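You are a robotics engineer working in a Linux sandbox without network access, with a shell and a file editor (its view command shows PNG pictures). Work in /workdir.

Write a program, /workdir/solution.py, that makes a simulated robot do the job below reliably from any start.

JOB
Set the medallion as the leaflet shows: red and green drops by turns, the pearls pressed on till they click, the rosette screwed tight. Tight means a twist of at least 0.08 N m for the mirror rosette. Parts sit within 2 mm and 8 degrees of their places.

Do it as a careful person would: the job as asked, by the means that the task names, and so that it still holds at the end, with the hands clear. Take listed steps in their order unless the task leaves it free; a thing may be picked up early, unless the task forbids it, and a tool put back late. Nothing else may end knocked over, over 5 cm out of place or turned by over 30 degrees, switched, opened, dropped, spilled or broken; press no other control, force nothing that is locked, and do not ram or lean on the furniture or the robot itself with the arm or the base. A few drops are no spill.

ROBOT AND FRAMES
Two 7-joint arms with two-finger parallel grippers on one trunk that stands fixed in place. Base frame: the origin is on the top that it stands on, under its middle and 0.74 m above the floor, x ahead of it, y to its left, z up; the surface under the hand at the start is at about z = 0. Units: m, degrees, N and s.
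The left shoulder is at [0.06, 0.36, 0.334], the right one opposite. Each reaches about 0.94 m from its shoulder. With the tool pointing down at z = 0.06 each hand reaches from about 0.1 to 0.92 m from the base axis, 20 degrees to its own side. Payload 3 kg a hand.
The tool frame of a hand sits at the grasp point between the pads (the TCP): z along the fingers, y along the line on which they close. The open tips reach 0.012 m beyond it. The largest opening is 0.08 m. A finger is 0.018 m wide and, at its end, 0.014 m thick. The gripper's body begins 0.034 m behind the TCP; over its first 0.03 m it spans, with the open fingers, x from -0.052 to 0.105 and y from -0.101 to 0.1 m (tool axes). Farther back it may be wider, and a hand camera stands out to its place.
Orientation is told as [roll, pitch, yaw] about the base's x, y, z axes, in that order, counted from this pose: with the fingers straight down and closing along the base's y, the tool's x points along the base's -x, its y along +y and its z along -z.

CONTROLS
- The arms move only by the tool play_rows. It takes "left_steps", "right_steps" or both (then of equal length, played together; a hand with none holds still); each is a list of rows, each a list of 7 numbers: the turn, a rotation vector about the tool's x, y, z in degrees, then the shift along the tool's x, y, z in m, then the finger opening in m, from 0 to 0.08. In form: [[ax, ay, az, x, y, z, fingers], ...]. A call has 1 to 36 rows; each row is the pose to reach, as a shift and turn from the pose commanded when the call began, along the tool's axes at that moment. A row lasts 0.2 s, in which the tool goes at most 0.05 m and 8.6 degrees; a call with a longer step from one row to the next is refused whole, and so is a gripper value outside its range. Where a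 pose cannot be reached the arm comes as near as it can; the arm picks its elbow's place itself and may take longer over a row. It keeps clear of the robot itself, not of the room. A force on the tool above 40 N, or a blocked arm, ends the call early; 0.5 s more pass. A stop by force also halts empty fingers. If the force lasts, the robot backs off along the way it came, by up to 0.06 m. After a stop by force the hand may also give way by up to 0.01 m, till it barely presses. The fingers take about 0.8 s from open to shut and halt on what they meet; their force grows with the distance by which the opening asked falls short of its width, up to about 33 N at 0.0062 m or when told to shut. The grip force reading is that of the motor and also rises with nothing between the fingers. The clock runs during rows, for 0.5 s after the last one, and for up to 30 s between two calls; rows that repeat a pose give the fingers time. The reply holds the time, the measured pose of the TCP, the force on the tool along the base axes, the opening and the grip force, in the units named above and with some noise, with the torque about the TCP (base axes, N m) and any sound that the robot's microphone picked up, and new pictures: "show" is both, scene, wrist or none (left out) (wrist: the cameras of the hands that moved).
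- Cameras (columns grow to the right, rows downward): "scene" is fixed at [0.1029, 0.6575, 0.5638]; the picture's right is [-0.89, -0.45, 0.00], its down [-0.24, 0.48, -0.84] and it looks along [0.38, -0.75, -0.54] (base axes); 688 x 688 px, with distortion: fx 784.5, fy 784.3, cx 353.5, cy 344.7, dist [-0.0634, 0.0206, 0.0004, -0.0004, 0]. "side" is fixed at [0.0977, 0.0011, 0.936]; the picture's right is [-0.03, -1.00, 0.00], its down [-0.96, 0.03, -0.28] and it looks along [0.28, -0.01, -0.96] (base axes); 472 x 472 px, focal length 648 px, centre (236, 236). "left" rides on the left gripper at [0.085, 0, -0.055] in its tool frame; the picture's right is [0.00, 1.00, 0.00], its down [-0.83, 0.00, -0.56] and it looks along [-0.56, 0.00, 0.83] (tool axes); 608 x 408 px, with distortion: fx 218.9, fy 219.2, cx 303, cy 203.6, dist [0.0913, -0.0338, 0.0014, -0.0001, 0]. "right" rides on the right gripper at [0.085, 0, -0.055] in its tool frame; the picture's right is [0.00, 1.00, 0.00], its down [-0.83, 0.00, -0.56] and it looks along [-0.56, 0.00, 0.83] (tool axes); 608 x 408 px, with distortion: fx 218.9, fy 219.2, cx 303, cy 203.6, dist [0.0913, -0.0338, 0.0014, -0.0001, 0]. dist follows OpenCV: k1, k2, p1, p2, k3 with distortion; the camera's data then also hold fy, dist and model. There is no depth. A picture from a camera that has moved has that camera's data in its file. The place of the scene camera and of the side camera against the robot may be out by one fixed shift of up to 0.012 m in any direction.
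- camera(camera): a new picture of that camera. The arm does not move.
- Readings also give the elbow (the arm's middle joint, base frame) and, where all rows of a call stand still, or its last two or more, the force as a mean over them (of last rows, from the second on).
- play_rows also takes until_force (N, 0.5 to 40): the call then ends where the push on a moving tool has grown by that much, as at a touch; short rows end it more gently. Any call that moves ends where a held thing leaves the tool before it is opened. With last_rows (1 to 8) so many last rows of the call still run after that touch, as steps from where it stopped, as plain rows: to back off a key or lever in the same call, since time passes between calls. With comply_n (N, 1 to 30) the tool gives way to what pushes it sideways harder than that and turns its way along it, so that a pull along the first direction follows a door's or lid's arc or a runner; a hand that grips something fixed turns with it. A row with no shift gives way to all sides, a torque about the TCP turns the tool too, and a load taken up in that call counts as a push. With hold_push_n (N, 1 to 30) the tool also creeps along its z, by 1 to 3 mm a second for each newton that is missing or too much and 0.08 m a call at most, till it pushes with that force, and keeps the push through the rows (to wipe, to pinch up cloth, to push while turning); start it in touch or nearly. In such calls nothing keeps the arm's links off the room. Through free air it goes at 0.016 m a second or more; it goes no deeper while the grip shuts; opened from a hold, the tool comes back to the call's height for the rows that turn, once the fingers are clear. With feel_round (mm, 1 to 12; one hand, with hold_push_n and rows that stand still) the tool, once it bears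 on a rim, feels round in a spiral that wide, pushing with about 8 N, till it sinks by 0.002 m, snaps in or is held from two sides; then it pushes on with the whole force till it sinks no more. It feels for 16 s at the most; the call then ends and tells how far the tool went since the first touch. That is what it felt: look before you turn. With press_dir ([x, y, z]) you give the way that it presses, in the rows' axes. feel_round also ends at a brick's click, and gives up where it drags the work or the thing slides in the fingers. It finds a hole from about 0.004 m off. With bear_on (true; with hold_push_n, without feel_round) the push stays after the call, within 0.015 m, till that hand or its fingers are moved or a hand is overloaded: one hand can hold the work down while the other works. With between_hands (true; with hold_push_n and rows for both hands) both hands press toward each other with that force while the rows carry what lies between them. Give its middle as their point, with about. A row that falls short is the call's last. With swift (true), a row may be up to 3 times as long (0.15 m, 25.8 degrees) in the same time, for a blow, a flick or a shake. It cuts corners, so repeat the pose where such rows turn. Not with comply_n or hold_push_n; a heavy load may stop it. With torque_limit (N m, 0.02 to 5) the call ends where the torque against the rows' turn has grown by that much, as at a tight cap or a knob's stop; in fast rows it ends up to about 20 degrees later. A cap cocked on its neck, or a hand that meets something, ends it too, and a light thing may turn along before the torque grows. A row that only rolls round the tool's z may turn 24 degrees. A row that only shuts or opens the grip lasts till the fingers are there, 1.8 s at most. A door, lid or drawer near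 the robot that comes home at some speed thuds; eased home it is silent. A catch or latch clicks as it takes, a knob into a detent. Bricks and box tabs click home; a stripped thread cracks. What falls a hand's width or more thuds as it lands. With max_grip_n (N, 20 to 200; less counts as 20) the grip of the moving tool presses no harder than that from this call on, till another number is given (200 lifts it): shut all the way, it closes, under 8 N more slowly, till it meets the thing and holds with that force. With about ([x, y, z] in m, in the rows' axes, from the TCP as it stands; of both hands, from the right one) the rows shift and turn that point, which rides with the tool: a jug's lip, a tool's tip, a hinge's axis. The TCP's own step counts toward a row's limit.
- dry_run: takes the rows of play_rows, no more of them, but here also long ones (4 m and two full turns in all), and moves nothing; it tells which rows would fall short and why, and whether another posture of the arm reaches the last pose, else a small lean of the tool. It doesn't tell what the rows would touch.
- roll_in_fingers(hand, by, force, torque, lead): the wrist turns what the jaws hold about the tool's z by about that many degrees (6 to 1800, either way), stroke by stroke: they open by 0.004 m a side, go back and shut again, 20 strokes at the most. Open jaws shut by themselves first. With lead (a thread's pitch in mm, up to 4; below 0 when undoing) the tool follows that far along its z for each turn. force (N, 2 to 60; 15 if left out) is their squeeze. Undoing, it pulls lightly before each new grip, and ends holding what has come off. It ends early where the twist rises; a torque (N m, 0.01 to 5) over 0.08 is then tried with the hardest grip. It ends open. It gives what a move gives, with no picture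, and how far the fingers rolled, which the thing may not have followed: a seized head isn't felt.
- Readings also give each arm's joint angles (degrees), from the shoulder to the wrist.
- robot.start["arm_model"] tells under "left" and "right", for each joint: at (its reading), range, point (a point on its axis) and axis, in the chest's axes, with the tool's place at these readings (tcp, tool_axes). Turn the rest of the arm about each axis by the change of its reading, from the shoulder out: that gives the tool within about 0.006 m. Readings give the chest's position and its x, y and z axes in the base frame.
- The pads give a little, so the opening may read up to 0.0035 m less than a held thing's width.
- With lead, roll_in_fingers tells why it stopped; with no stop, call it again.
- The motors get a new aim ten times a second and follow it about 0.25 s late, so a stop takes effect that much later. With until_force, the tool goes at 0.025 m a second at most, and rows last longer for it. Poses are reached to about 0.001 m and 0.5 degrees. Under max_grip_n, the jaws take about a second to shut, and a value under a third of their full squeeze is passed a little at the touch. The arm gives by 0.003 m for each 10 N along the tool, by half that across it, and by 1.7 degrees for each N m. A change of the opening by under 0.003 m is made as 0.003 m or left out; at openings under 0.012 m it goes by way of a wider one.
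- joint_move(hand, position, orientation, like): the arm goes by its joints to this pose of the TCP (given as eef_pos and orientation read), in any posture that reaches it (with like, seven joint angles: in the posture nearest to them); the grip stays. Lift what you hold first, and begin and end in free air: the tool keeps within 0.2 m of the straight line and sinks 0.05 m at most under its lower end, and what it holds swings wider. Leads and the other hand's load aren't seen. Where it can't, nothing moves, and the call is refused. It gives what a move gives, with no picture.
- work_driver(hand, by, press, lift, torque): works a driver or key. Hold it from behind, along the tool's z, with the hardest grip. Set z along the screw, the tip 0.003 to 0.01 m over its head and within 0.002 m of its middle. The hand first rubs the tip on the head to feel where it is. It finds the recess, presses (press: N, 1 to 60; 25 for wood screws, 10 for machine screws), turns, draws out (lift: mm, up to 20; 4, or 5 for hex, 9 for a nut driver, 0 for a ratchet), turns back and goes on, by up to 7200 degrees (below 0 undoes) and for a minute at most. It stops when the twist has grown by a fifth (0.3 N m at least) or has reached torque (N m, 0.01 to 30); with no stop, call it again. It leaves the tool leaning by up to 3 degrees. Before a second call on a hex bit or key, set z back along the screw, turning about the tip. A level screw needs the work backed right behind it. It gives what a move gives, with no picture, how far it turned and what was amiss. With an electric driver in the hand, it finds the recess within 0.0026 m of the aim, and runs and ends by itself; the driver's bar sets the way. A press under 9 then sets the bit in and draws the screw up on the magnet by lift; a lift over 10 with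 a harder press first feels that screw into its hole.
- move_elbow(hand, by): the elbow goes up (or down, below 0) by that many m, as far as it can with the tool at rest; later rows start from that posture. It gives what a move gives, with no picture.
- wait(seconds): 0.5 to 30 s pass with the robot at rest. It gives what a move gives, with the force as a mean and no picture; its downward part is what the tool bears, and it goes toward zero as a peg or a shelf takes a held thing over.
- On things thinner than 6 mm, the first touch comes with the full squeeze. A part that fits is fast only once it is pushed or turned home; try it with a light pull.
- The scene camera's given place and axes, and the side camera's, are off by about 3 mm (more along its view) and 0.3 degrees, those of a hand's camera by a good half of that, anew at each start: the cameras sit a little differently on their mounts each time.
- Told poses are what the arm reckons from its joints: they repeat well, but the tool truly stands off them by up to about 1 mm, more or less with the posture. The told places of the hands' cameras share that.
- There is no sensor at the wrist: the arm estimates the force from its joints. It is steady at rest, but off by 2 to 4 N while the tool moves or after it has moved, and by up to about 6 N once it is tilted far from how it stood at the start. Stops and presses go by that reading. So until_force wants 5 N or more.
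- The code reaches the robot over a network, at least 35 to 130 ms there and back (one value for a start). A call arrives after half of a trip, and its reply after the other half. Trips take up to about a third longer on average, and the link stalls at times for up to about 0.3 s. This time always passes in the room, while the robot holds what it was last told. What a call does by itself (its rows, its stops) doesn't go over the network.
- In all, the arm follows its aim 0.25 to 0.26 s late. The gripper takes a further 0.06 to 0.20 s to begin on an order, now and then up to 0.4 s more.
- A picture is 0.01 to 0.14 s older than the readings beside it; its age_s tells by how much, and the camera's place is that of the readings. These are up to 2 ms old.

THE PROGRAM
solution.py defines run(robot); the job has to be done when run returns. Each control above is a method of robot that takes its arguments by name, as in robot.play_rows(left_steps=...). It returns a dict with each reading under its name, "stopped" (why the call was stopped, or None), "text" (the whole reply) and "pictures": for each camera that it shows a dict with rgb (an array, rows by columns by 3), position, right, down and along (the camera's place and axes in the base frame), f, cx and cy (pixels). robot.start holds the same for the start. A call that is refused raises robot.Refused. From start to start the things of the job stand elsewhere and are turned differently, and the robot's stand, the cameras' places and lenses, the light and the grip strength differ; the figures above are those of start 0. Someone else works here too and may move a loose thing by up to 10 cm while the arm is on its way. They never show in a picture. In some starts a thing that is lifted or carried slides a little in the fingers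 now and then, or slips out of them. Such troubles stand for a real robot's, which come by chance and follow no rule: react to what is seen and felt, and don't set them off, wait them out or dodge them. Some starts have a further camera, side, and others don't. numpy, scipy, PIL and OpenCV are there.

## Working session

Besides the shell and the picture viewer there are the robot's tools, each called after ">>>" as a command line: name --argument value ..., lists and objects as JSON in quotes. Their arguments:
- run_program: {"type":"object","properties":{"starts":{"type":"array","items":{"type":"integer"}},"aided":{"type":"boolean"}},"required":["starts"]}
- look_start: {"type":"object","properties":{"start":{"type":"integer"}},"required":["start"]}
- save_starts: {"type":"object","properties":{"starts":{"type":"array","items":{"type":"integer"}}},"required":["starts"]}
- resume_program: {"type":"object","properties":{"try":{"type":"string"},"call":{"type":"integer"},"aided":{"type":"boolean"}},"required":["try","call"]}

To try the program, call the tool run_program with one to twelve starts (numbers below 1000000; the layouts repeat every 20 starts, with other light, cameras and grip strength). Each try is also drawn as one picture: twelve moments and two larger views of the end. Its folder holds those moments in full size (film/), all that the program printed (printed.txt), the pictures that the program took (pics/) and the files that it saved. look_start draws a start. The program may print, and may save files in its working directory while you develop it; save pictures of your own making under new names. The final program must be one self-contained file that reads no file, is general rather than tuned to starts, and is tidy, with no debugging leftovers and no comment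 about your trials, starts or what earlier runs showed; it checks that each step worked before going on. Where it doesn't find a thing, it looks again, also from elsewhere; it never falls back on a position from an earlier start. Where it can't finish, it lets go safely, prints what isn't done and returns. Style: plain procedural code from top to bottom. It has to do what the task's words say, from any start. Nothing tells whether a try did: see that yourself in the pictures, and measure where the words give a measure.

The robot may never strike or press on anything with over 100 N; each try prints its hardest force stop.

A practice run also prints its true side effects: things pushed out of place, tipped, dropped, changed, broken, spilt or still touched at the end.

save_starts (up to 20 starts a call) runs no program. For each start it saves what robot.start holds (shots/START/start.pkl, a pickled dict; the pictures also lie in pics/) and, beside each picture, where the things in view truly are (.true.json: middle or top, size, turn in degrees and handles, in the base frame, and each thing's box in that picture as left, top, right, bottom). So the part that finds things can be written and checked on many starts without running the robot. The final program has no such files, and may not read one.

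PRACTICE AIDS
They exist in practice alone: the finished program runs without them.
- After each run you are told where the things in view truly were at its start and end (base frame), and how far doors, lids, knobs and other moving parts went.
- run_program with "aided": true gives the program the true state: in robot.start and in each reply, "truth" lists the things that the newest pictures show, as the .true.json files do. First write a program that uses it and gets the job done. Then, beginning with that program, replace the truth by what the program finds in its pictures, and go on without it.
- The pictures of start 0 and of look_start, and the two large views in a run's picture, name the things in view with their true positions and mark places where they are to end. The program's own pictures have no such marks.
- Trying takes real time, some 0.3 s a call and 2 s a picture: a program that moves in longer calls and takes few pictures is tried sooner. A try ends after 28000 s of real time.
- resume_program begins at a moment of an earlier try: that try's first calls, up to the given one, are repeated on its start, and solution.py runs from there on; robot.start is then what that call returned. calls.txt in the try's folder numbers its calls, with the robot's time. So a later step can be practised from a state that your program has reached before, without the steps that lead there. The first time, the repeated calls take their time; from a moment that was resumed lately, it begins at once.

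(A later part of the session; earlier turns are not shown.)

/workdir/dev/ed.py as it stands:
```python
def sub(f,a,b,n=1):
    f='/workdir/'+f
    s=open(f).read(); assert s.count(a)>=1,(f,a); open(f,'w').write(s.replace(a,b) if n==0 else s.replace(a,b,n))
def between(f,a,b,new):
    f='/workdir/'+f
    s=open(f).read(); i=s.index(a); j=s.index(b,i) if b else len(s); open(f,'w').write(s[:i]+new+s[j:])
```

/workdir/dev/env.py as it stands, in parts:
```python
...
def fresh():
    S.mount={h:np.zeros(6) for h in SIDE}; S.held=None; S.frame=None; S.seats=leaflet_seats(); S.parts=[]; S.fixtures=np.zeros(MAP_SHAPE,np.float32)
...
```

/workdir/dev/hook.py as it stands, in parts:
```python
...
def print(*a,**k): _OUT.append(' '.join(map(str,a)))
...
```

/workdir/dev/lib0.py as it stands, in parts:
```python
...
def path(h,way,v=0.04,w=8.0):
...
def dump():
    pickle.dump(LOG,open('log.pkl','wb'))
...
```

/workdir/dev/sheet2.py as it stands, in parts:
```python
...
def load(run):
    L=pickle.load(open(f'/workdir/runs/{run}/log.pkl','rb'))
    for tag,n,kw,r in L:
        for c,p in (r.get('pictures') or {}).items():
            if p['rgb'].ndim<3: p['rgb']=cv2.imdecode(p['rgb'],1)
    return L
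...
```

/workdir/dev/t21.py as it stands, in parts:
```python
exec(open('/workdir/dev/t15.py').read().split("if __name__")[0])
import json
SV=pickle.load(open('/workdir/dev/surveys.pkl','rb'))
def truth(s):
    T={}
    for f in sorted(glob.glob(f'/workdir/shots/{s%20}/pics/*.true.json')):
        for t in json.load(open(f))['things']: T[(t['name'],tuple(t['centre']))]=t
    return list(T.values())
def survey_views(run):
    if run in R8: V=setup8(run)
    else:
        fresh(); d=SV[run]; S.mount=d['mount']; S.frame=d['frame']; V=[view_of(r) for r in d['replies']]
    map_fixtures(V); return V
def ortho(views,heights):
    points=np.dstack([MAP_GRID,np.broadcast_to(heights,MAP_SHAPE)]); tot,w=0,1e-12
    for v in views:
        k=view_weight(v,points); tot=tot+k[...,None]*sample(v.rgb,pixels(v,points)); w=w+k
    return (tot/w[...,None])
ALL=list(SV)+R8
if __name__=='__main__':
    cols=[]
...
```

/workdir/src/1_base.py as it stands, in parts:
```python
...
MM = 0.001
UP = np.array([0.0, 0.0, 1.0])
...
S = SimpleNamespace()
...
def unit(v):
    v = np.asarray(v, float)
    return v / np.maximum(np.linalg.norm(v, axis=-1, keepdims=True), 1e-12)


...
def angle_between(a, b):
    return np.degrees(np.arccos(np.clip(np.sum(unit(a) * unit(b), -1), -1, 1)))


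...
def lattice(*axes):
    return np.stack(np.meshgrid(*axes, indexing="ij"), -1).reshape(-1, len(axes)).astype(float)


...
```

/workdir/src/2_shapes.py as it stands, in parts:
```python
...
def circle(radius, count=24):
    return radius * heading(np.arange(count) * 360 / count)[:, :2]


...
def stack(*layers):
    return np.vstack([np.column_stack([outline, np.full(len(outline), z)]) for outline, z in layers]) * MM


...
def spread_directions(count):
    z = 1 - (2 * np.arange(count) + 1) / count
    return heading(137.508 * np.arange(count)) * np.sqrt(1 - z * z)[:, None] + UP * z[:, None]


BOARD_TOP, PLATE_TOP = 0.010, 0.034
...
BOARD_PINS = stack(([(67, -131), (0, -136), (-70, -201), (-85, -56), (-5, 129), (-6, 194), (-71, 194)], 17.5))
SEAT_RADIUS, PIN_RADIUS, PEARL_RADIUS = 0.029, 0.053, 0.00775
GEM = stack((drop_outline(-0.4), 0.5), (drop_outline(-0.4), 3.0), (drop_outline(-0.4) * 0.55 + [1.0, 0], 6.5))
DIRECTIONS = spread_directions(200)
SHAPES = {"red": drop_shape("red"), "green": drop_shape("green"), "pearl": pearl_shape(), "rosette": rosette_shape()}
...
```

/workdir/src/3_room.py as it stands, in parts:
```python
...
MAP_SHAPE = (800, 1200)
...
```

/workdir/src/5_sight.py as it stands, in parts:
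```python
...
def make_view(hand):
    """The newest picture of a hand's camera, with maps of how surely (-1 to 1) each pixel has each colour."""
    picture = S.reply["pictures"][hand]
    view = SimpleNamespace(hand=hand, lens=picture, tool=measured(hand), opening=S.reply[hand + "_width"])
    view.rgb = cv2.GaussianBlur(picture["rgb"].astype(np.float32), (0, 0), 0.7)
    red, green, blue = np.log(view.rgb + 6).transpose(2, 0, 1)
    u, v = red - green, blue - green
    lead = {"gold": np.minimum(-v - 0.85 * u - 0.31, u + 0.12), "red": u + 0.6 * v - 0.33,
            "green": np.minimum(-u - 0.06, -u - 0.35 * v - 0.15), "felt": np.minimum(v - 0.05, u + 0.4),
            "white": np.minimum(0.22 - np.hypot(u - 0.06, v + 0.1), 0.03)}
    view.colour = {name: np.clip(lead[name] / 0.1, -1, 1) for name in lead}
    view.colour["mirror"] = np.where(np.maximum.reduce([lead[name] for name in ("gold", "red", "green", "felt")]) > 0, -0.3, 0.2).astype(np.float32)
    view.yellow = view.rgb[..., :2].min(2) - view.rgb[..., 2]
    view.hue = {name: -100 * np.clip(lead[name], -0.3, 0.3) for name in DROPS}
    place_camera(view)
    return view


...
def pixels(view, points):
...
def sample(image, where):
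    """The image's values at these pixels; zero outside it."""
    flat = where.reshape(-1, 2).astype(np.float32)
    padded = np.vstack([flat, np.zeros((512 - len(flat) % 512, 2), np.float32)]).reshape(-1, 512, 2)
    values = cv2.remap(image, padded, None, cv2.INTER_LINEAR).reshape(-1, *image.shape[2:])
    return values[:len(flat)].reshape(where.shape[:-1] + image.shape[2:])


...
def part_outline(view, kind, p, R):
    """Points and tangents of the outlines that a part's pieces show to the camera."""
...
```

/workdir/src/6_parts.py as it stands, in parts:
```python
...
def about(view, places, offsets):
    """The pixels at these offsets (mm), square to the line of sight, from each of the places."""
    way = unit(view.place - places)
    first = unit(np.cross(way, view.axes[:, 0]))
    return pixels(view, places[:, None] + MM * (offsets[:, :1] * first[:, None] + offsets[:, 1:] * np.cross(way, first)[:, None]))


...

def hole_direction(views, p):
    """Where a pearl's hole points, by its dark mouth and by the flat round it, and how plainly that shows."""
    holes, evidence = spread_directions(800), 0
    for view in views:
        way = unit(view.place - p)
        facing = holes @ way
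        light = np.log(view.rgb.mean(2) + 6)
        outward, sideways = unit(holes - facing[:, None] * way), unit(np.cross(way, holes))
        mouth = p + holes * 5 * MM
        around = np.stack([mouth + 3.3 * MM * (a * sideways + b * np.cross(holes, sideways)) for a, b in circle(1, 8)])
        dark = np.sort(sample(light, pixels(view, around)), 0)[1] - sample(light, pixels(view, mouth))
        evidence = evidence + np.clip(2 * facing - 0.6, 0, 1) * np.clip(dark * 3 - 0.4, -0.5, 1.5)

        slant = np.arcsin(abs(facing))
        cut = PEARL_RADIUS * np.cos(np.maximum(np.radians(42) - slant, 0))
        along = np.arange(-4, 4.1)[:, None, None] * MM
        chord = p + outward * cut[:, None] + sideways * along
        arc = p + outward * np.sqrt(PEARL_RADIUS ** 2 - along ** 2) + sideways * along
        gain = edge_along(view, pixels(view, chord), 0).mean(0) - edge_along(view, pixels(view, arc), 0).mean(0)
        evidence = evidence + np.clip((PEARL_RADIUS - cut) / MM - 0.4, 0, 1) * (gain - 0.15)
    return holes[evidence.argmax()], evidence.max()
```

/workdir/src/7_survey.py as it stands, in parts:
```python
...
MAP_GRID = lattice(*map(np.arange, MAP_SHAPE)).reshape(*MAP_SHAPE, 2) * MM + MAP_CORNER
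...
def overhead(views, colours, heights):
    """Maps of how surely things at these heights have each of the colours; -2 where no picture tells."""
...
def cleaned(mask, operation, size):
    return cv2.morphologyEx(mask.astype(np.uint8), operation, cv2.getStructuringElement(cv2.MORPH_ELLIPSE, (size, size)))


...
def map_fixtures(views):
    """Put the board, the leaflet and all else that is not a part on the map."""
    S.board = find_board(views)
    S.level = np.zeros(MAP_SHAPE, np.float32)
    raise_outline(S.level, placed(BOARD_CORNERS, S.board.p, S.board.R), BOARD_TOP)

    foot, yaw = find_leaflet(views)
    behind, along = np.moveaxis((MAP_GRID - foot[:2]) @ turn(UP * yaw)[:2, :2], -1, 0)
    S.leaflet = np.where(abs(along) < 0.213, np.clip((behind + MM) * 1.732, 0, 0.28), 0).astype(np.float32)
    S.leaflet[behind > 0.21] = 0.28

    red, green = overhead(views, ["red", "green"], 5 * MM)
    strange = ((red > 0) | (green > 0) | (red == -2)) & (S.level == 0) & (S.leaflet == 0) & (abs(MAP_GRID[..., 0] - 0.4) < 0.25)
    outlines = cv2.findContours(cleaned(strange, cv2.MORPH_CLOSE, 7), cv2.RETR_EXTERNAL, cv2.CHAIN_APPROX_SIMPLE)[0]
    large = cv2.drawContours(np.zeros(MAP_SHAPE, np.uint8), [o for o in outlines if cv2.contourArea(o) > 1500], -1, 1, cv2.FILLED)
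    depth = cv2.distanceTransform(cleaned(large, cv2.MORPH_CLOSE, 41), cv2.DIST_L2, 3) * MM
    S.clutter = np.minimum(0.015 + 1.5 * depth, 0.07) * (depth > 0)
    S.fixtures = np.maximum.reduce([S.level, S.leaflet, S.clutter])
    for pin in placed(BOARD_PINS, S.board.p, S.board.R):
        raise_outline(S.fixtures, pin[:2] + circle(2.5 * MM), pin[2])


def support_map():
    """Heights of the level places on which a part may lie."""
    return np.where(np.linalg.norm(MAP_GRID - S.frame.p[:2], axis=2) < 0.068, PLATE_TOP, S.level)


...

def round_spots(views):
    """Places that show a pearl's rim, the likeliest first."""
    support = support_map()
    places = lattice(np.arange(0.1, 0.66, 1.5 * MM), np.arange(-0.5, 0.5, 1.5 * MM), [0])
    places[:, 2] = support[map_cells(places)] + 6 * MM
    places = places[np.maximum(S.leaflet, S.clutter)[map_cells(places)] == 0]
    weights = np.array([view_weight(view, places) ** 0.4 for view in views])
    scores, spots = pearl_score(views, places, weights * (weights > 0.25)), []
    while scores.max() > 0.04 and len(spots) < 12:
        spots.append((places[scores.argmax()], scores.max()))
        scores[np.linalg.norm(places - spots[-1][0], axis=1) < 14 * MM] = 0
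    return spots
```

View /workdir/v/a.png

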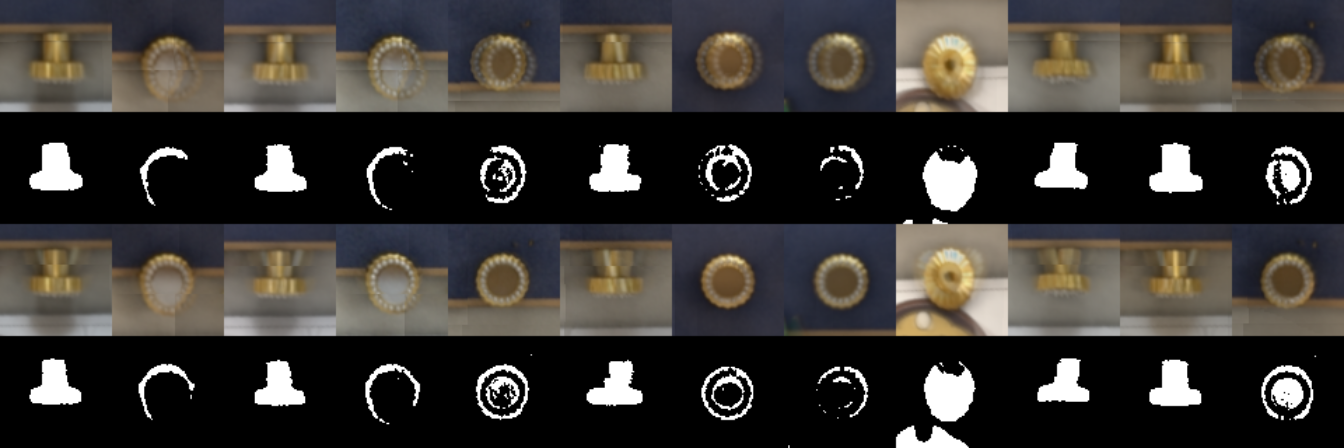

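```bash
cd /workdir && cat > dev/e1.py <<'EOF'
import sys; sys.path.insert(0,'/workdir/dev')
from ed import *
# ---- pearls
between('src/6_parts.py','def hole_direction',None,'''def pearl_silhouette(view, light, p):
    """Centre a pearl in the picture. Gives its place, spokes from there, the outline's radius along each and how plain it is."""
    radii = np.arange(4.6, 9.3, 0.1)
    for _ in range(2):
        spokes = np.cross(part_outline(view, "pearl", p, None)[1], unit(view.place - p))
        rays = sample(light, pixels(view, p + spokes[:, None] * radii[:, None] * MM))
        fall = rays[:, :-6] - rays[:, 6:]
        excess = radii[3:-3][fall.argmax(1)] - PEARL_RADIUS / MM
        slopes, change = np.column_stack([spokes @ view.axes[:, :2], np.ones(len(spokes))]), np.zeros(3)
        for width in (1, 0.6, 0.4, 0.3, 0.2, 0.2):
            trust = slopes.T * np.exp(-0.5 * ((excess - slopes @ change) / width) ** 2)
            change = np.linalg.solve(trust @ slopes + np.diag([0.1, 0.1, 3]), trust @ excess)
        p = p + view.axes[:, :2] @ change[:2] * MM
    return p, spokes, PEARL_RADIUS + (excess - slopes @ change) * MM, np.clip(fall.max(1) / 0.1, 0, 1)


def hole_direction(views, near):
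    """Where a pearl's hole points, by the notch that its flat makes in the outline and by its dark mouth; and how plainly."""
    holes, evidence = spread_directions(2500), 0
    sideways = unit(np.cross(holes, [3, 5, 1]))
    around = np.stack([a * sideways + b * np.cross(holes, sideways) for a, b in circle(3.3 * MM, 8)])
    for view in views:
        light = np.log(view.rgb[..., :2].mean(2) + 30)
        light = np.minimum(light, 0.1 + np.median(sample(light, about(view, near[None], circle(3.5)))))
        p, spokes, radius, plain = pearl_silhouette(view, light, near)
        outward, facing = holes @ spokes.T, holes @ unit(view.place - p)
        middle = np.arctan2(facing[:, None], outward)
        half = np.arccos(np.minimum(PEARL_FLAT / np.hypot(facing[:, None], outward), 1))
        rims = PEARL_RADIUS * np.where(outward > PEARL_FLAT, np.cos([half + middle, half - middle]), 1)
        notched, whole = [1 / (1 + (miss / (0.22 * MM)) ** 2) for miss in (abs(radius - rims).min(0), radius - PEARL_RADIUS)]
        mouth = p + holes * 5.5 * MM
        dark = np.sort(sample(light, pixels(view, mouth + around)), 0)[1] - sample(light, pixels(view, mouth))
        evidence = evidence + (notched - whole) @ plain + 6 * np.clip(2 * facing - 0.9, 0, 1) * np.clip(dark * 4 - 0.4, -0.5, 1.5)
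    return holes[evidence.argmax()], evidence.max()
''')
sub('src/2_shapes.py','SEAT_RADIUS, PIN_RADIUS, PEARL_RADIUS = 0.029, 0.053, 0.00775\n','SEAT_RADIUS, PIN_RADIUS, PEARL_RADIUS = 0.029, 0.053, 0.00775\nPEARL_FLAT = 0.835  # how far the flat round its hole lies from a pearl\'s middle, in radii\n')
# ---- rosette ring
sub('src/7_survey.py','def round_spots(views):','''def ring_spot(views):
    """Where the pictures best show the thin gold rim of an upright rosette, and how plainly."""
    radius = np.linalg.norm(lattice(*[np.arange(-26, 27)] * 2), axis=1).reshape(53, 53)
    rim, around = (radius > 16) & (radius < 19), (radius > 21.5) & (radius < 26)
    pattern = (rim / rim.sum() - around / around.sum()).astype(np.float32)
    scores = np.zeros(MAP_SHAPE)
    for level in (0, BOARD_TOP):
        gold = np.maximum(overhead(views, ["gold"], level + 0.021)[0], -1)
        here = (abs(support_map() - level) < MM) & (cleaned(np.maximum(S.leaflet, S.clutter) > 0, cv2.MORPH_DILATE, 21) == 0)
        scores[here] = cv2.filter2D(gold, -1, pattern)[here]
    best = np.unravel_index(scores.argmax(), MAP_SHAPE)
    return np.append(MAP_GRID[best], S.level[best] + SHAPES["rosette"].bottom), scores[best]


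def round_spots(views):''')
between('src/7_survey.py','    red, green = overhead(views, ["red", "green"], 5 * MM)','    S.fixtures = np.maximum.reduce','''    red, green = overhead(views, ["red", "green"], 5 * MM)
    bare = (S.level == 0) & (S.leaflet == 0) & (abs(MAP_GRID[..., 0] - 0.4) < 0.25)
    large = ((red == -2) & bare & (abs(MAP_GRID[..., 1]) > 0.3)).astype(np.uint8)
    for mask in (red > 0, green > 0):
        for outline in cv2.findContours(cleaned(mask & bare, cv2.MORPH_CLOSE, 7), cv2.RETR_EXTERNAL, cv2.CHAIN_APPROX_SIMPLE)[0]:
            if cv2.contourArea(outline) > 900:
                cv2.fillConvexPoly(large, cv2.convexHull(outline), 1)
    large = cleaned(cleaned(large, cv2.MORPH_CLOSE, 41), cv2.MORPH_DILATE, 9)
    depth = cv2.distanceTransform(large, cv2.DIST_L2, 3) * MM
    S.clutter = np.minimum(0.012 + 1.5 * depth, 0.06) * (depth > 0)
''')
sub('src/5_sight.py','for name in ("gold", "red", "green", "felt")]) > 0, -0.3, 0.2)','for name in ("red", "green", "felt")]) > 0, -0.3, 0.1)')
EOF
python dev/e1.py && cat > dev/t22.py <<'EOF'
exec(open('/workdir/dev/t21.py').read().split("if __name__")[0])
ims=[]
for run in ALL:
    V=survey_views(run); ros=[t for t in truth(int(run.split('start')[1])) if 'rosette' in t['name']][0]
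    p,s=ring_spot(V); print(run,'ring',round(s,2),(p*1e3).round(),'true',np.array(ros['centre'])*1e3,ros.get('tilt'),flush=True)
    im=255*(ortho(V,5*MM)/255)**0.75
    e=cv2.dilate(cv2.Canny((S.clutter>0).astype(np.uint8)*255,50,100),np.ones((3,3)))>0; im[e]=(255,0,255)
    e=cv2.dilate(cv2.Canny((S.leaflet>0).astype(np.uint8)*255,50,100),np.ones((3,3)))>0; im[e]=(0,255,255)
    ims.append(cv2.resize(np.clip(im,0,255).astype(np.uint8)[100:700,50:1150][::-1,::-1],None,fx=0.4,fy=0.4,interpolation=cv2.INTER_AREA))
ims+=[ims[0]*0]*(-len(ims)%3)
cv2.imwrite('/workdir/v/a.png',cv2.cvtColor(np.vstack([np.hstack(ims[k:k+3]) for k in range(0,len(ims),3)]),cv2.COLOR_RGB2BGR))
EOF
cat > dev/t23.py <<'EOF'
exec(open('/workdir/dev/env.py').read())
fresh()
D=pickle.load(open('/workdir/dev/pearls.pkl','rb'))
for d in D:
    for v in d['views']: v.rgb=cv2.GaussianBlur(v.lens['rgb'].astype(np.float32),(0,0),0.7)
for lab in ('up','tipped','?'):
  for felt in (True,False):
    r=[]
    for d in D:
        if d['label']==lab and d['felt']==felt:
            h,e=hole_direction(d['views'],d['p']); r.append(f"{d['run'][-2:]}/{d['k']}({len(d['views'])}):{e:.1f}@{angle_between(-h,UP):.0f}")
    print(lab,felt,' '.join(r))
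EOF
python dev/t23.py & python dev/t22.py; wait
```

```text
up True 65/0(3):1.7@27 65/1(3):0.2@65 65/2(3):0.2@38 65/5(3):0.3@59 65/6(3):1.1@85 67/0(3):4.4@28 67/1(3):3.0@32 67/2(3):4.7@30 68/0(3):1.1@71 68/1(3):0.5@70 68/2(3):0.4@60 68/3(3):0.8@75 68/5(3):0.2@67 69/0(3):2.4@33 69/1(3):0.3@68 69/4(3):0.7@72 69/5(3):3.6@28 69/17(6):0.7@26 74/0(3):1.2@71 74/1(3):2.9@30 74/2(3):2.9@76 74/54(6):0.3@22 77/0(3):0.9@72 77/1(3):0.4@68 77/4(3):5.6@30 78/0(3):5.3@29 78/1(3):2.9@29 78/2(3):1.2@71 78/8(6):0.9@26 80/0(3):1.0@72 80/1(3):1.0@70 80/3(3):1.9@34 80/4(3):0.7@66 80/47(6):3.8@32 87/0(3):4.5@80 87/1(3):4.6@27 87/2(3):2.1@90 87/3(3):5.8@83 87/8(3):1.8@34
up False 65/3(4):0.4@70 67/3(3):1.3@55 67/4(4):13.0@42 69/2(3):1.3@89 74/4(4):1.3@35 74/55(3):4.8@79 77/2(3):0.8@74 77/3(3):5.0@47 77/6(3):0.8@122 78/3(3):0.8@62 78/9(3):1.3@70 80/2(3):1.6@99 87/5(3):2.0@82
tipped True 69/7(3):15.6@86 69/8(6):20.3@80 69/11(3):3.1@40 69/12(6):6.0@39 69/13(6):29.6@70 69/14(6):28.1@68 74/7(3):5.7@70 74/8(6):10.8@70 74/9(6):7.3@69 74/10(6):6.2@46 74/11(6):7.6@70 74/12(6):11.3@71 74/14(6):13.0@69 74/18(6):9.8@69 74/22(6):18.4@67 74/26(6):16.3@66 74/30(6):19.5@69 74/34(6):24.5@68 74/38(6):24.8@69 74/42(6):25.4@70 74/46(6):23.2@68 74/50(6):22.4@68 78/5(3):6.9@70 78/6(6):13.7@70 80/6(3):10.0@67 80/7(6):24.4@71 80/8(6):23.2@70 80/9(6):23.8@70 80/10(6):25.1@69 80/11(6):26.3@70 80/13(6):27.7@69 80/17(6):22.9@71 80/21(6):11.0@70 80/25(6):5.0@70 80/29(6):14.1@74 80/33(6):13.8@69 80/37(6):11.7@72 80/41(6):11.5@70 80/45(6):11.8@68
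tipped False 
? True 69/9(6):19.0@81 69/10(6):35.2@115 69/16(6):27.8@68 74/6(6):27.2@115 74/53(6):18.3@67 78/7(6):16.0@66 80/46(6):13.4@71
? False 65/4(4):2.4@40 67/5(6):6.1@30 68/4(3):8.6@81 69/3(4):4.0@83 69/6(6):30.9@143 74/3(6):17.8@114 74/5(6):9.5@125 77/5(3):6.1@98 78/4(6):5.8@90 80/5(3):12.5@85 87/4(6):16.8@74 87/6(6):8.7@68 87/7(5):7.0@105Traceback (most recent call last):
  File "/workdir/dev/t22.py", line 1, in <module>
    exec(open('/workdir/dev/t21.py').read().split("if __name__")[0])
    ~~~~^^^^^^^^^^^^^^^^^^^^^^^^^^^^^^^^^^^^^^^^^^^^^^^^^^^^^^^^^^^^
  File "<string>", line 1
    exec(open('/workdir/dev/t15.py').read().split("
                                                  ^
SyntaxError: unterminated string literal (detected at line 1)
```

```bash
cd /workdir && python - <<'EOF'
import sys; sys.path.insert(0,'/workdir/dev')
from ed import *
sub('src/6_parts.py','np.cos([half + middle, half - middle])','np.cos([half + middle, half - abs(middle)])')
s=open('dev/t15.py').read().split("if __name__")[0]; open('dev/lib15.py','w').write(s)
s=open('dev/t21.py').read(); s=s[s.index('import json'):s.index("if __name__=='__main__'")]; open('dev/lib21.py','w').write("exec(open('/workdir/dev/lib15.py').read())\n"+s)
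s=open('dev/t22.py').read().split('\n',1)[1]; open('dev/t22.py','w').write("exec(open('/workdir/dev/lib21.py').read())\n"+s)
EOF
python dev/t23.py > /tmp/o23 & python dev/t22.py; wait; cat /tmp/o23
```

```text
009_start40 ring 0.63 [ 485. -130.   12.] true [ 486. -130.   15.] 62
009_start45 ring 1.11 [ 467. -229.   22.] true [ 467. -227.   22.] 0
010_start60 ring 0.55 [ 487. -130.   12.] true [ 486. -130.   15.] 62
010_start65 ring 1.19 [ 467. -227.   22.] true [ 467. -227.   22.] 0
010_start67 ring 1.34 [ 445. -189.   22.] true [ 445. -187.   22.] 0
010_start68 ring 0.65 [ 486. -188.   12.] true [ 486. -187.   15.] 62
011_start69 ring 1.24 [ 410. -184.   22.] true [ 409. -183.   22.] 0
011_start74 ring 0.92 [424. -70.  22.] true [423. -70.  22.] 0
011_start77 ring 1.14 [ 515. -132.   12.] true [ 516. -130.   20.] 143
011_start78 ring 0.58 [ 486. -180.   12.] true [ 487. -179.   14.] 55
011_start80 ring 0.69 [ 486. -131.   12.] true [ 486. -130.   15.] 62
011_start87 ring 1.27 [ 446. -188.   22.] true [ 445. -187.   22.] 0
008_start20 ring 0.65 [ 486. -131.   12.] true [ 486. -130.   15.] 62
008_start21 ring 1.13 [ 470. -146.   22.] true [ 470. -146.   22.] 0
008_start29 ring 1.24 [ 410. -183.   22.] true [ 409. -183.   22.] 0
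008_start34 ring 0.92 [423. -70.  22.] true [423. -70.  22.] 0
008_start37 ring 1.14 [ 514. -131.   12.] true [ 516. -130.   20.] 143
up True 65/0(3):1.0@28 65/1(3):0.2@65 65/2(3):0.2@38 65/5(3):0.3@59 65/6(3):1.1@85 67/0(3):2.1@72 67/1(3):3.0@32 67/2(3):0.7@69 68/0(3):1.1@71 68/1(3):0.5@70 68/2(3):0.4@60 68/3(3):0.8@75 68/5(3):0.2@67 69/0(3):1.4@71 69/1(3):0.3@68 69/4(3):0.7@72 69/5(3):2.0@72 69/17(6):0.7@26 74/0(3):1.2@71 74/1(3):2.1@74 74/2(3):2.9@76 74/54(6):0.3@22 77/0(3):0.9@72 77/1(3):0.4@68 77/4(3):0.5@58 78/0(3):1.3@33 78/1(3):0.6@72 78/2(3):1.2@71 78/8(6):0.9@26 80/0(3):1.0@72 80/1(3):1.0@70 80/3(3):1.2@28 80/4(3):0.7@66 80/47(6):0.0@28 87/0(3):3.7@88 87/1(3):2.6@74 87/2(3):2.1@90 87/3(3):5.8@83 87/8(3):1.4@86
up False 65/3(4):0.4@70 67/3(3):1.3@55 67/4(4):12.7@47 69/2(3):1.3@89 74/4(4):1.0@36 74/55(3):2.9@97 77/2(3):0.8@74 77/3(3):4.2@80 77/6(3):0.8@122 78/3(3):0.8@62 78/9(3):1.3@70 80/2(3):1.6@99 87/5(3):2.0@82
tipped True 69/7(3):15.6@86 69/8(6):18.1@80 69/11(3):3.1@40 69/12(6):6.0@39 69/13(6):29.6@70 69/14(6):28.1@68 74/7(3):5.7@70 74/8(6):10.8@70 74/9(6):7.3@69 74/10(6):5.5@70 74/11(6):7.6@70 74/12(6):11.3@71 74/14(6):12.8@69 74/18(6):9.8@69 74/22(6):18.4@67 74/26(6):16.3@66 74/30(6):18.6@69 74/34(6):24.5@68 74/38(6):24.8@69 74/42(6):25.4@70 74/46(6):22.8@68 74/50(6):22.4@68 78/5(3):6.9@70 78/6(6):13.7@70 80/6(3):10.0@67 80/7(6):24.1@71 80/8(6):23.2@70 80/9(6):23.8@70 80/10(6):25.1@69 80/11(6):26.0@70 80/13(6):27.7@69 80/17(6):22.9@71 80/21(6):11.0@70 80/25(6):5.0@70 80/29(6):14.1@74 80/33(6):13.8@69 80/37(6):11.5@70 80/41(6):11.5@70 80/45(6):11.8@68
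tipped False 
? True 69/9(6):18.4@81 69/10(6):35.2@115 69/16(6):27.8@68 74/6(6):27.1@115 74/53(6):17.1@67 78/7(6):15.4@69 80/46(6):13.2@69
? False 65/4(4):1.2@82 67/5(6):4.8@69 68/4(3):8.6@81 69/3(4):4.0@83 69/6(6):30.9@143 74/3(6):17.8@114 74/5(6):9.5@125 77/5(3):3.9@73 78/4(6):5.8@90 80/5(3):12.5@85 87/4(6):16.8@74 87/6(6):8.7@68 87/7(5):7.0@105
```

View /workdir/v/a.png

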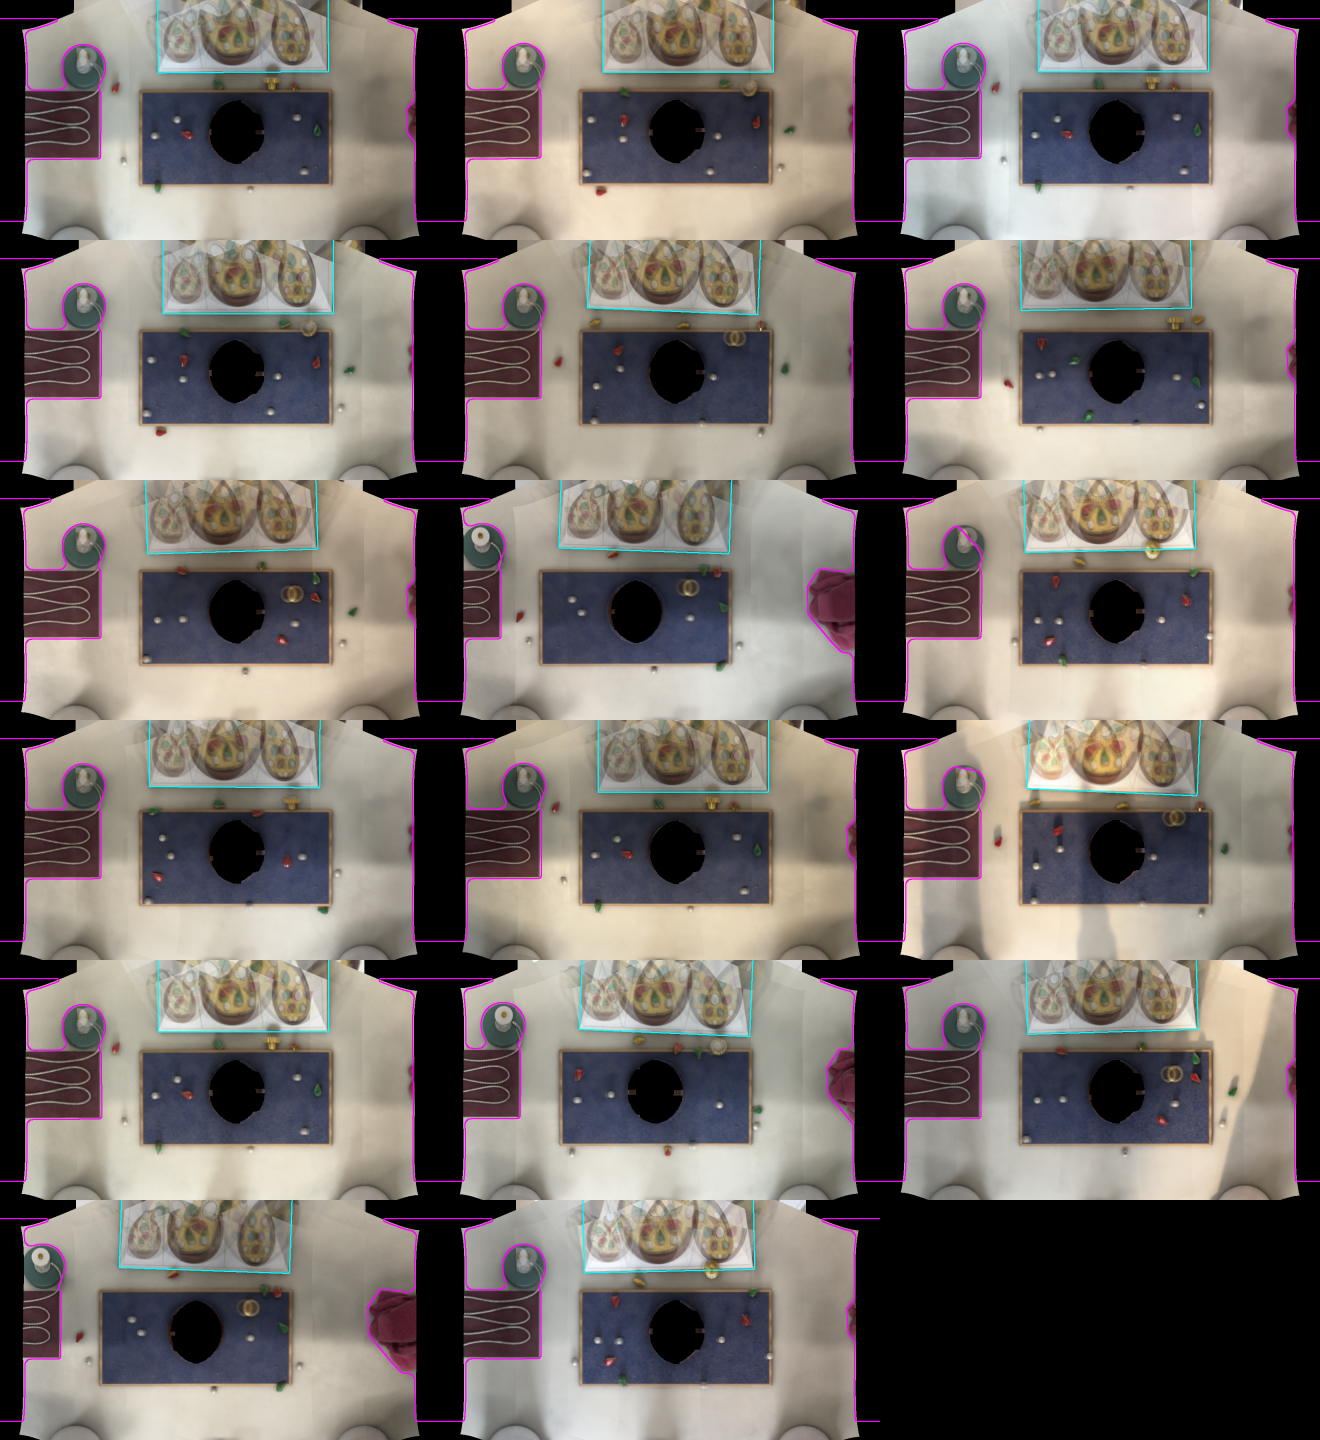

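```bash
cd /workdir && cat > dev/t24.py <<'EOF'
exec(open('/workdir/dev/lib21.py').read())
for run in ALL:
    V=survey_views(run); im=np.log(ortho(V,5*MM)+6)
    g,=overhead(V,['green'],5*MM)
    c=np.array([0.53,S.board.p[1]+0.38]); d=np.linalg.norm(MAP_GRID-c,axis=2)
    reel=(d<0.045)&(d>0.03)&(MAP_GRID[...,0]<0.535)&(g>-2)
    table=(g>-2)&(S.level==0)&(cleaned(np.maximum(S.leaflet,S.clutter)>0,cv2.MORPH_DILATE,31)==0)&(abs(MAP_GRID[...,0]-0.4)<0.22)&(d>0.07)
    u=im[...,0]-im[...,1]; L=im.mean(2); L=L-np.median(L[table]); u0=np.median(u[table])
    print(run,'reel u',np.percentile(u[reel],[20,50,80]),'L',np.percentile(L[reel],[20,50,80]),'g',np.percentile(g[reel],[20,50]),'| table u',np.percentile(u[table],[1,50]),'L',np.percentile(L[table],[1,10]),'g',np.percentile(g[table],[99]),flush=True)
EOF
python dev/t24.py
```

```text
009_start40 reel u [-0.38 -0.36 -0.32] L [-0.98 -0.94 -0.88] g [0.99 1.  ] | table u [-0.04  0.06] L [-0.92 -0.46] g [-0.92]
009_start45 reel u [-0.26 -0.24 -0.21] L [-0.98 -0.95 -0.88] g [0.82 1.  ] | table u [0.08 0.12] L [-0.95 -0.42] g [-1.]
010_start60 reel u [-0.39 -0.37 -0.35] L [-1.06 -1.03 -0.97] g [0.99 1.  ] | table u [-0.07  0.05] L [-0.97 -0.45] g [-0.81]
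010_start65 reel u [-0.32 -0.3  -0.27] L [-1.03 -1.01 -0.96] g [0.99 1.  ] | table u [0.   0.03] L [-0.87 -0.28] g [-1.]
010_start67 reel u [-0.25 -0.24 -0.22] L [-0.98 -0.94 -0.89] g [0.98 1.  ] | table u [0.04 0.07] L [-0.81 -0.32] g [-1.]
010_start68 reel u [-0.3  -0.29 -0.26] L [-1.11 -1.09 -1.03] g [0.98 1.  ] | table u [0.04 0.07] L [-0.86 -0.41] g [-1.]
011_start69 reel u [-0.3  -0.28 -0.24] L [-1.06 -0.99 -0.93] g [0.96 1.  ] | table u [0.06 0.11] L [-0.85 -0.32] g [-1.]
011_start74 reel u [-0.32 -0.3  -0.27] L [-1.28 -1.1  -1.03] g [1. 1.] | table u [-0.01  0.  ] L [-0.78 -0.29] g [-1.]
011_start77 reel u [-0.23 -0.22 -0.19] L [-1.26 -1.24 -1.18] g [0.8  0.99] | table u [0.03 0.1 ] L [-0.66 -0.28] g [-1.]
011_start78 reel u [-0.29 -0.27 -0.24] L [-1.18 -1.15 -1.1 ] g [0.98 1.  ] | table u [0.02 0.05] L [-0.83 -0.29] g [-1.]
011_start80 reel u [-0.28 -0.27 -0.24] L [-1.27 -1.22 -1.14] g [0.98 1.  ] | table u [0.03 0.09] L [-0.94 -0.41] g [-1.]
011_start87 reel u [-0.26 -0.25 -0.19] L [-1.05 -0.95 -0.82] g [0.77 1.  ] | table u [0.02 0.05] L [-0.87 -0.33] g [-1.]
008_start20 reel u [-0.31 -0.29 -0.25] L [-1.11 -1.08 -1.  ] g [1. 1.] | table u [0.01 0.05] L [-0.87 -0.23] g [-1.]
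008_start21 reel u [-0.31 -0.3  -0.27] L [-1.2  -1.13 -1.01] g [1. 1.] | table u [-0.01  0.01] L [-0.85 -0.24] g [-0.99]
008_start29 reel u [-0.33 -0.32 -0.29] L [-1.19 -1.15 -1.08] g [0.99 1.  ] | table u [-0.    0.07] L [-0.79 -0.27] g [-1.]
008_start34 reel u [-0.35 -0.33 -0.3 ] L [-1.13 -0.93 -0.84] g [1. 1.] | table u [0.   0.05] L [-0.73 -0.32] g [-1.]
008_start37 reel u [-0.34 -0.32 -0.28] L [-1.02 -0.95 -0.88] g [1. 1.] | table u [-0.02  0.06] L [-0.64 -0.25] g [-1.]
```

```bash
cd /workdir && grep -n "==" runs/011_start87/out.txt | cut -c1-80 | tail -32; n=$(grep -n "no grip" runs/011_start87/out.txt | head -1 | cut -d: -f1); sed -n "$((n-22)),$((n+2))p" runs/011_start87/out.txt | sed -E 's/([0-9]\.[0-9]{3})[0-9]+/\1/g; s/ +/ /g; s/\(1 is at the shoulder\)//; s/another posture of the arm reaches the last pose/AP/' | cut -c1-200
```

```text
2:== 52.4 left red [421.5 102.7  16.2]
13:== 100.3 left red [395.2 252.3   6.2]
20:== 128.3 left red [306.2  66.1  16.1]
31:== 160.0 left red [487.2 -60.1  -6.3]
40:== 200.9 right red [ 482.3 -251.1   11.4]
46:== 234.2 right red [ 384.4 -215.4   18.8]
56:== 265.0 right green [ 377.1 -312.2    5.9]
66:== 301.2 right green [305.8  59.9  18.3]
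74:== 332.4 right green [281.1  42.3  18.5]
85:== 370.7 left green [494.4 162.6   1.6]
91:== 401.7 left green [396.6 149.7  18.5]
98:== 428.9 left green [396.4 150.3  18. ]
108:== 461.0 left pearl [334.  158.5  16. ]
124:== 505.2 left pearl [374.5  98.5  16. ]
139:== 550.6 right pearl [ 356.5 -134.    16. ]
155:== 593.8 right pearl [251.5 163.   16. ]
158:== 623.3 left pearl [266.5  74.5  16. ]
174:== 678.7 left pearl [ 214. -254.    6.]
189:== 687.2 left pearl [ 242.5 -105.5   16. ]
204:== 730.1 left pearl [ 226. -107.    6.]
206:== 736.4 left pearl [523. 298.   6.]
208:== 745.0 left pearl [547. 316.   6.]
210:== 750.8 left pearl [ 216.1 -253.3    5.9]
226:== 761.9 left pearl [488.5 302.5   6. ]
228:== 773.0 left pearl [524.5 341.5   6. ]
230:== 779.2 left pearl [500.5 295.    6. ]
233:== 821.1 left pearl [532.  320.5   6. ]
235:== 827.9 left pearl [526. 352.   6.]
238:== 869.6 left pearl [482.5 397.    6. ]
242:== 899.5 right pearl [ 214. -254.    6.]
257:== 952.9 right pearl [281.8  41.7  16.1]
273:== 992.9 right rosette [ 445.3 -188.8   22. ]
 frame 0.74 [0.5 0.2 0.3] 0.145
 >> 362 play_rows stopped in row 9 (left hand): touch
 lowered [[-0.1, -0.1, 0.5], [-0.3, 0.0, 0.0], [0.1, -0.2, -0.5]] [ 0.2 0.1 -0.7] height 0.7 [0.6, 0.1, 1.6]
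 >> 368 play_rows stopped in row 7 (left hand): touch
 >> 373 play_rows heard: snap
 press [ 0.7 -0.7 0.4] [0.7, 3.4, 13.8] 1
 frame 0.71 [369.4 -40.5 34. ] 0.116
 home? pearl 180 [-0.2 -0.1 -0.1] 0.84
== 678.7 left pearl [ 214. -254. 6.]
 >> 378 play_rows left hand out of reach, approached as far as the arm can: row 6 (row 6: the arm would meet the other arm; short by 0.012 m and 1.0 degrees)
 >> 380 play_rows left hand out of reach, approached as far as the arm can: row 1 (row 1: the arm would meet the other arm; short by 0.005 m and 0.0 degrees)
 >> 382 play_rows left hand out of reach, approached as far as the arm can: row 1 (row 1: the arm would meet the other arm; short by 0.021 m and 4.0 degrees)
 hole 0.024 37.226 0.422 0.404
 seen pearl [ 216.1 -253.3 5.9] tilt 0.0 yaw -4.889e-13 0
 elbow [0.058, 0.111, 0.544] [0.058, 0.111, 0.544] [-82.9, -35.9, 159.3, 112.3, 21.1, 35.4, -84.2]
 >> 385 dry_run left hand would fall short: row 2, 3, 4 (row 2: the arm would meet the other arm; short by 0.002 m and 3.0 degrees; AP)
 >> 386 dry_run left hand would fall short: row 9, 10, 11, 12, 13, 14, 15, 16, 17, 18, 19, 20, 21, 22 (row 9: the arm would meet the other arm; short by 0.001 m and 6.0 degrees; AP)
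 >> 387 dry_run left hand would fall short: row 4, 5, 6, 7 (row 4: the arm would meet the other arm; short by 0.004 m and 8.0 degrees; AP)
 >> 388 dry_run left hand would fall short: row 1, 2 (row 1: the arm would meet the other arm; short by 0.011 m and 4.0 degrees; AP)
 >> 389 dry_run left hand would fall short: row 2, 3, 4 (row 2: the arm would meet the other arm; short by 0.002 m and 3.0 degrees; AP)
 >> 390 dry_run left hand would fall short: row 1, 2 (row 1: the arm would meet the other arm; short by 0.011 m and 4.0 degrees; AP)
 costs None None
 no grip
== 687.2 left pearl [ 242.5 -105.5 16. ]
 hole 0.0 63.176 0.612 0.738
```

```bash
cd /workdir && cat dev/kin.py; python - <<'EOF'
import pickle,numpy as np
s=pickle.load(open('shots/0/start.pkl','rb'))
for h in ('left','right'):
    m=s['arm_model'][h]; print(h,{k:(v if k!='joints' else '') for k,v in m.items()} if isinstance(m,dict) else type(m))
    for j in m['joints']: print(j)
EOF
for r in runs/01[01]_*; do echo $r $(grep -c "fall short" $r/out.txt) $(grep -c "out of reach" $r/out.txt) $(grep -c "robot's body" $r/out.txt) $(grep -c "no grip" $r/out.txt) $(grep -c "==" $r/out.txt); done
```

```text
import numpy as np,pickle
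from scipy.spatial.transform import Rotation as Rot
R0=np.diag([-1.,1,-1])
def rpy(r,p,y): return Rot.from_euler('xyz',[r,p,y],degrees=True).as_matrix()@R0
st=pickle.load(open('/workdir/shots/10/start.pkl','rb'))
M=st['arm_model']; CH=np.array(st['chest position'])
def fk(h,q):
    m=M[h]; R=np.eye(3); t=CH.copy(); ax=[];pt=[]
    for a,p,d in zip(np.array(m['axis']),np.array(m['point']),np.radians(q-np.array(m['at']))):
        ax.append(R@a); pt.append(R@p+t)
        Q=Rot.from_rotvec(a*d).as_matrix(); t=t+R@(p-Q@p); R=R@Q
    return R@np.array(m['tcp'])+t,R@np.array(m['tool_axes']).T,np.array(ax),np.array(pt)
def ik(h,p,R,q,it=60):
    lo,hi=np.array(M[h]['range']).T; q=np.array(q,float)
    for i in range(it):
        t,Q,ax,pt=fk(h,q); e=np.r_[p-t,0.3*Rot.from_matrix(R@Q.T).as_rotvec()]
        J=np.vstack([np.cross(ax,t-pt).T,0.3*ax.T]); Ji=J.T@np.linalg.inv(J@J.T+1e-4*np.eye(6))
        u=(2*q-lo-hi)/(hi-lo); g=-u**3*0.3*(i<it-12)
        d=Ji@e+(np.eye(7)-Ji@J)@g; d*=min(1,0.4/abs(d).max())
        q=np.clip(q+np.degrees(d),lo,hi)
    return q,np.linalg.norm(e),min((q-lo).min(),(hi-q).min())
left {'at': [17.34, 1.0, 4.69, 127.12, -0.11, 51.95, 22.14], 'range': [[-164.0, 164.0], [-99.0, 99.0], [-164.0, 164.0], [6.0, 174.0], [-164.0, 164.0], [-33.0, 179.0], [-209.0, 119.0]], 'point': [[0.06, 0.36, 0.0], [0.06, 0.36, 0.0], [0.0653, 0.3584, 0.316], [0.1417, 0.3274, 0.3146], [0.4689, 0.1948, 0.1424], [0.4689, 0.1948, 0.1424], [0.5503, 0.1617, 0.0353]], 'axis': [[0.0, 0.0, -1.0], [0.2981, 0.9545, 0.0], [-0.0166, 0.0052, -0.9998], [0.3751, 0.927, -0.0014], [-0.729, 0.2959, 0.6173], [0.3762, 0.9265, 0.0001], [0.001, -0.0005, 1.0]], 'slides': [False, False, False, False, False, False, False], 'tcp': [0.5502, 0.1618, -0.0647], 'tool_axes': [[-1.0, -0.0007, 0.001], [-0.0007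, 1.0, 0.0005], [-0.001, 0.0005, -1.0]]}
runs/010_start60 0 0 0 0 9
runs/010_start65 7 15 16 16 34
runs/010_start67 6 3 7 1 19
runs/010_start68 0 0 0 0 15
runs/011_start69 8 1 2 0 32
runs/011_start74 3 9 3 1 66
runs/011_start77 290 74 3 1 89
runs/011_start78 0 6 4 0 25
runs/011_start80 3 0 3 0 61
runs/011_start87 19 8 2 2 32Traceback (most recent call last):
  File "<stdin>", line 5, in <module>
KeyError: 'joints'
```

```bash
cd /workdir && cat > dev/t25.py <<'EOF'
import glob,pickle,numpy as np,re
exec(open('/workdir/dev/kin.py').read())
np.set_printoptions(precision=2,suppress=True,linewidth=170)
ex=[]
for run in sorted(glob.glob('runs/01[01]_*')):
    L=pickle.load(open(run+'/log.pkl','rb')); last=None; n=0; tw=0; ev=[]
    for i,(t,nm,kw,r) in enumerate(L):
        if 'left_joint angles' in r: last=r
        for h in ('left','right'):
            if nm=='play_rows' and re.search(h+' hand out of reach',r['text']):
                why=re.search(r'row \d+: (.*?);',r['text'])[1][:22]
                ev.append((h[0],why,tuple(np.round(last[h+'_joint angles'][:3]).astype(int).tolist())))
        if nm=='play_rows':
            n+=1
            for h in ('left','right'):
                q=np.array(r[h+'_joint angles'])
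                if abs(q[2])>100 and abs(r[h+'_eef_pos'][1])<0.45: tw+=1; ex.append((h,q))
    print(run[5:],n,tw,ev[:: max(1,len(ev)//4)][:4])
pickle.dump(ex,open('/tmp/ex.pkl','wb'))
EOF
python dev/t25.py
```

```text
010_start60 86 0 []
010_start65 508 354 [('r', 'the arm would meet the', (-89, -35, 164)), ('r', 'the arm would meet the', (140, 74, -89)), ('l', 'the arm would meet the', (-55, -62, 72)), ('l', 'the arm would meet the', (-36, -74, 89))]
010_start67 374 0 [('r', 'the arm would meet the', (-15, -77, 91)), ('l', 'the arm would meet the', (101, 34, -26)), ('l', 'the arm would meet the', (102, 34, -24))]
010_start68 321 0 []
011_start69 893 0 [('r', 'joint 4 at its end (1 ', (130, 43, -83))]
011_start74 3308 0 [('l', 'joint 4 at its end (1 ', (127, 41, -84)), ('l', 'joint 4 at its end (1 ', (128, 44, -83)), ('l', 'the arm would meet the', (121, 51, -55)), ('l', 'joint 4 at its end (1 ', (127, 44, -83))]
011_start77 1362 732 [('r', 'joint 1, 2 at its end ', (164, -98, -96)), ('r', 'joint 1, 2 at its end ', (164, -99, -96)), ('r', 'joint 1, 2 at its end ', (164, -99, -96)), ('r', 'joint 1, 2 at its end ', (164, -99, -96))]
011_start78 605 376 [('l', 'the arm would meet the', (49, 51, 34)), ('l', 'the arm would meet the', (60, 47, 20)), ('l', 'the arm would meet the', (60, 47, 20)), ('l', 'the arm would meet the', (60, 47, 20))]
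011_start80 2920 0 []
011_start87 517 195 [('l', 'the arm would meet the', (-86, -36, 159)), ('l', 'the arm would meet the', (-83, -36, 159)), ('l', 'the arm would meet the', (-85, -36, 161)), ('r', 'joint 4 at its end (1 ', (-8, -35, 95))]
```

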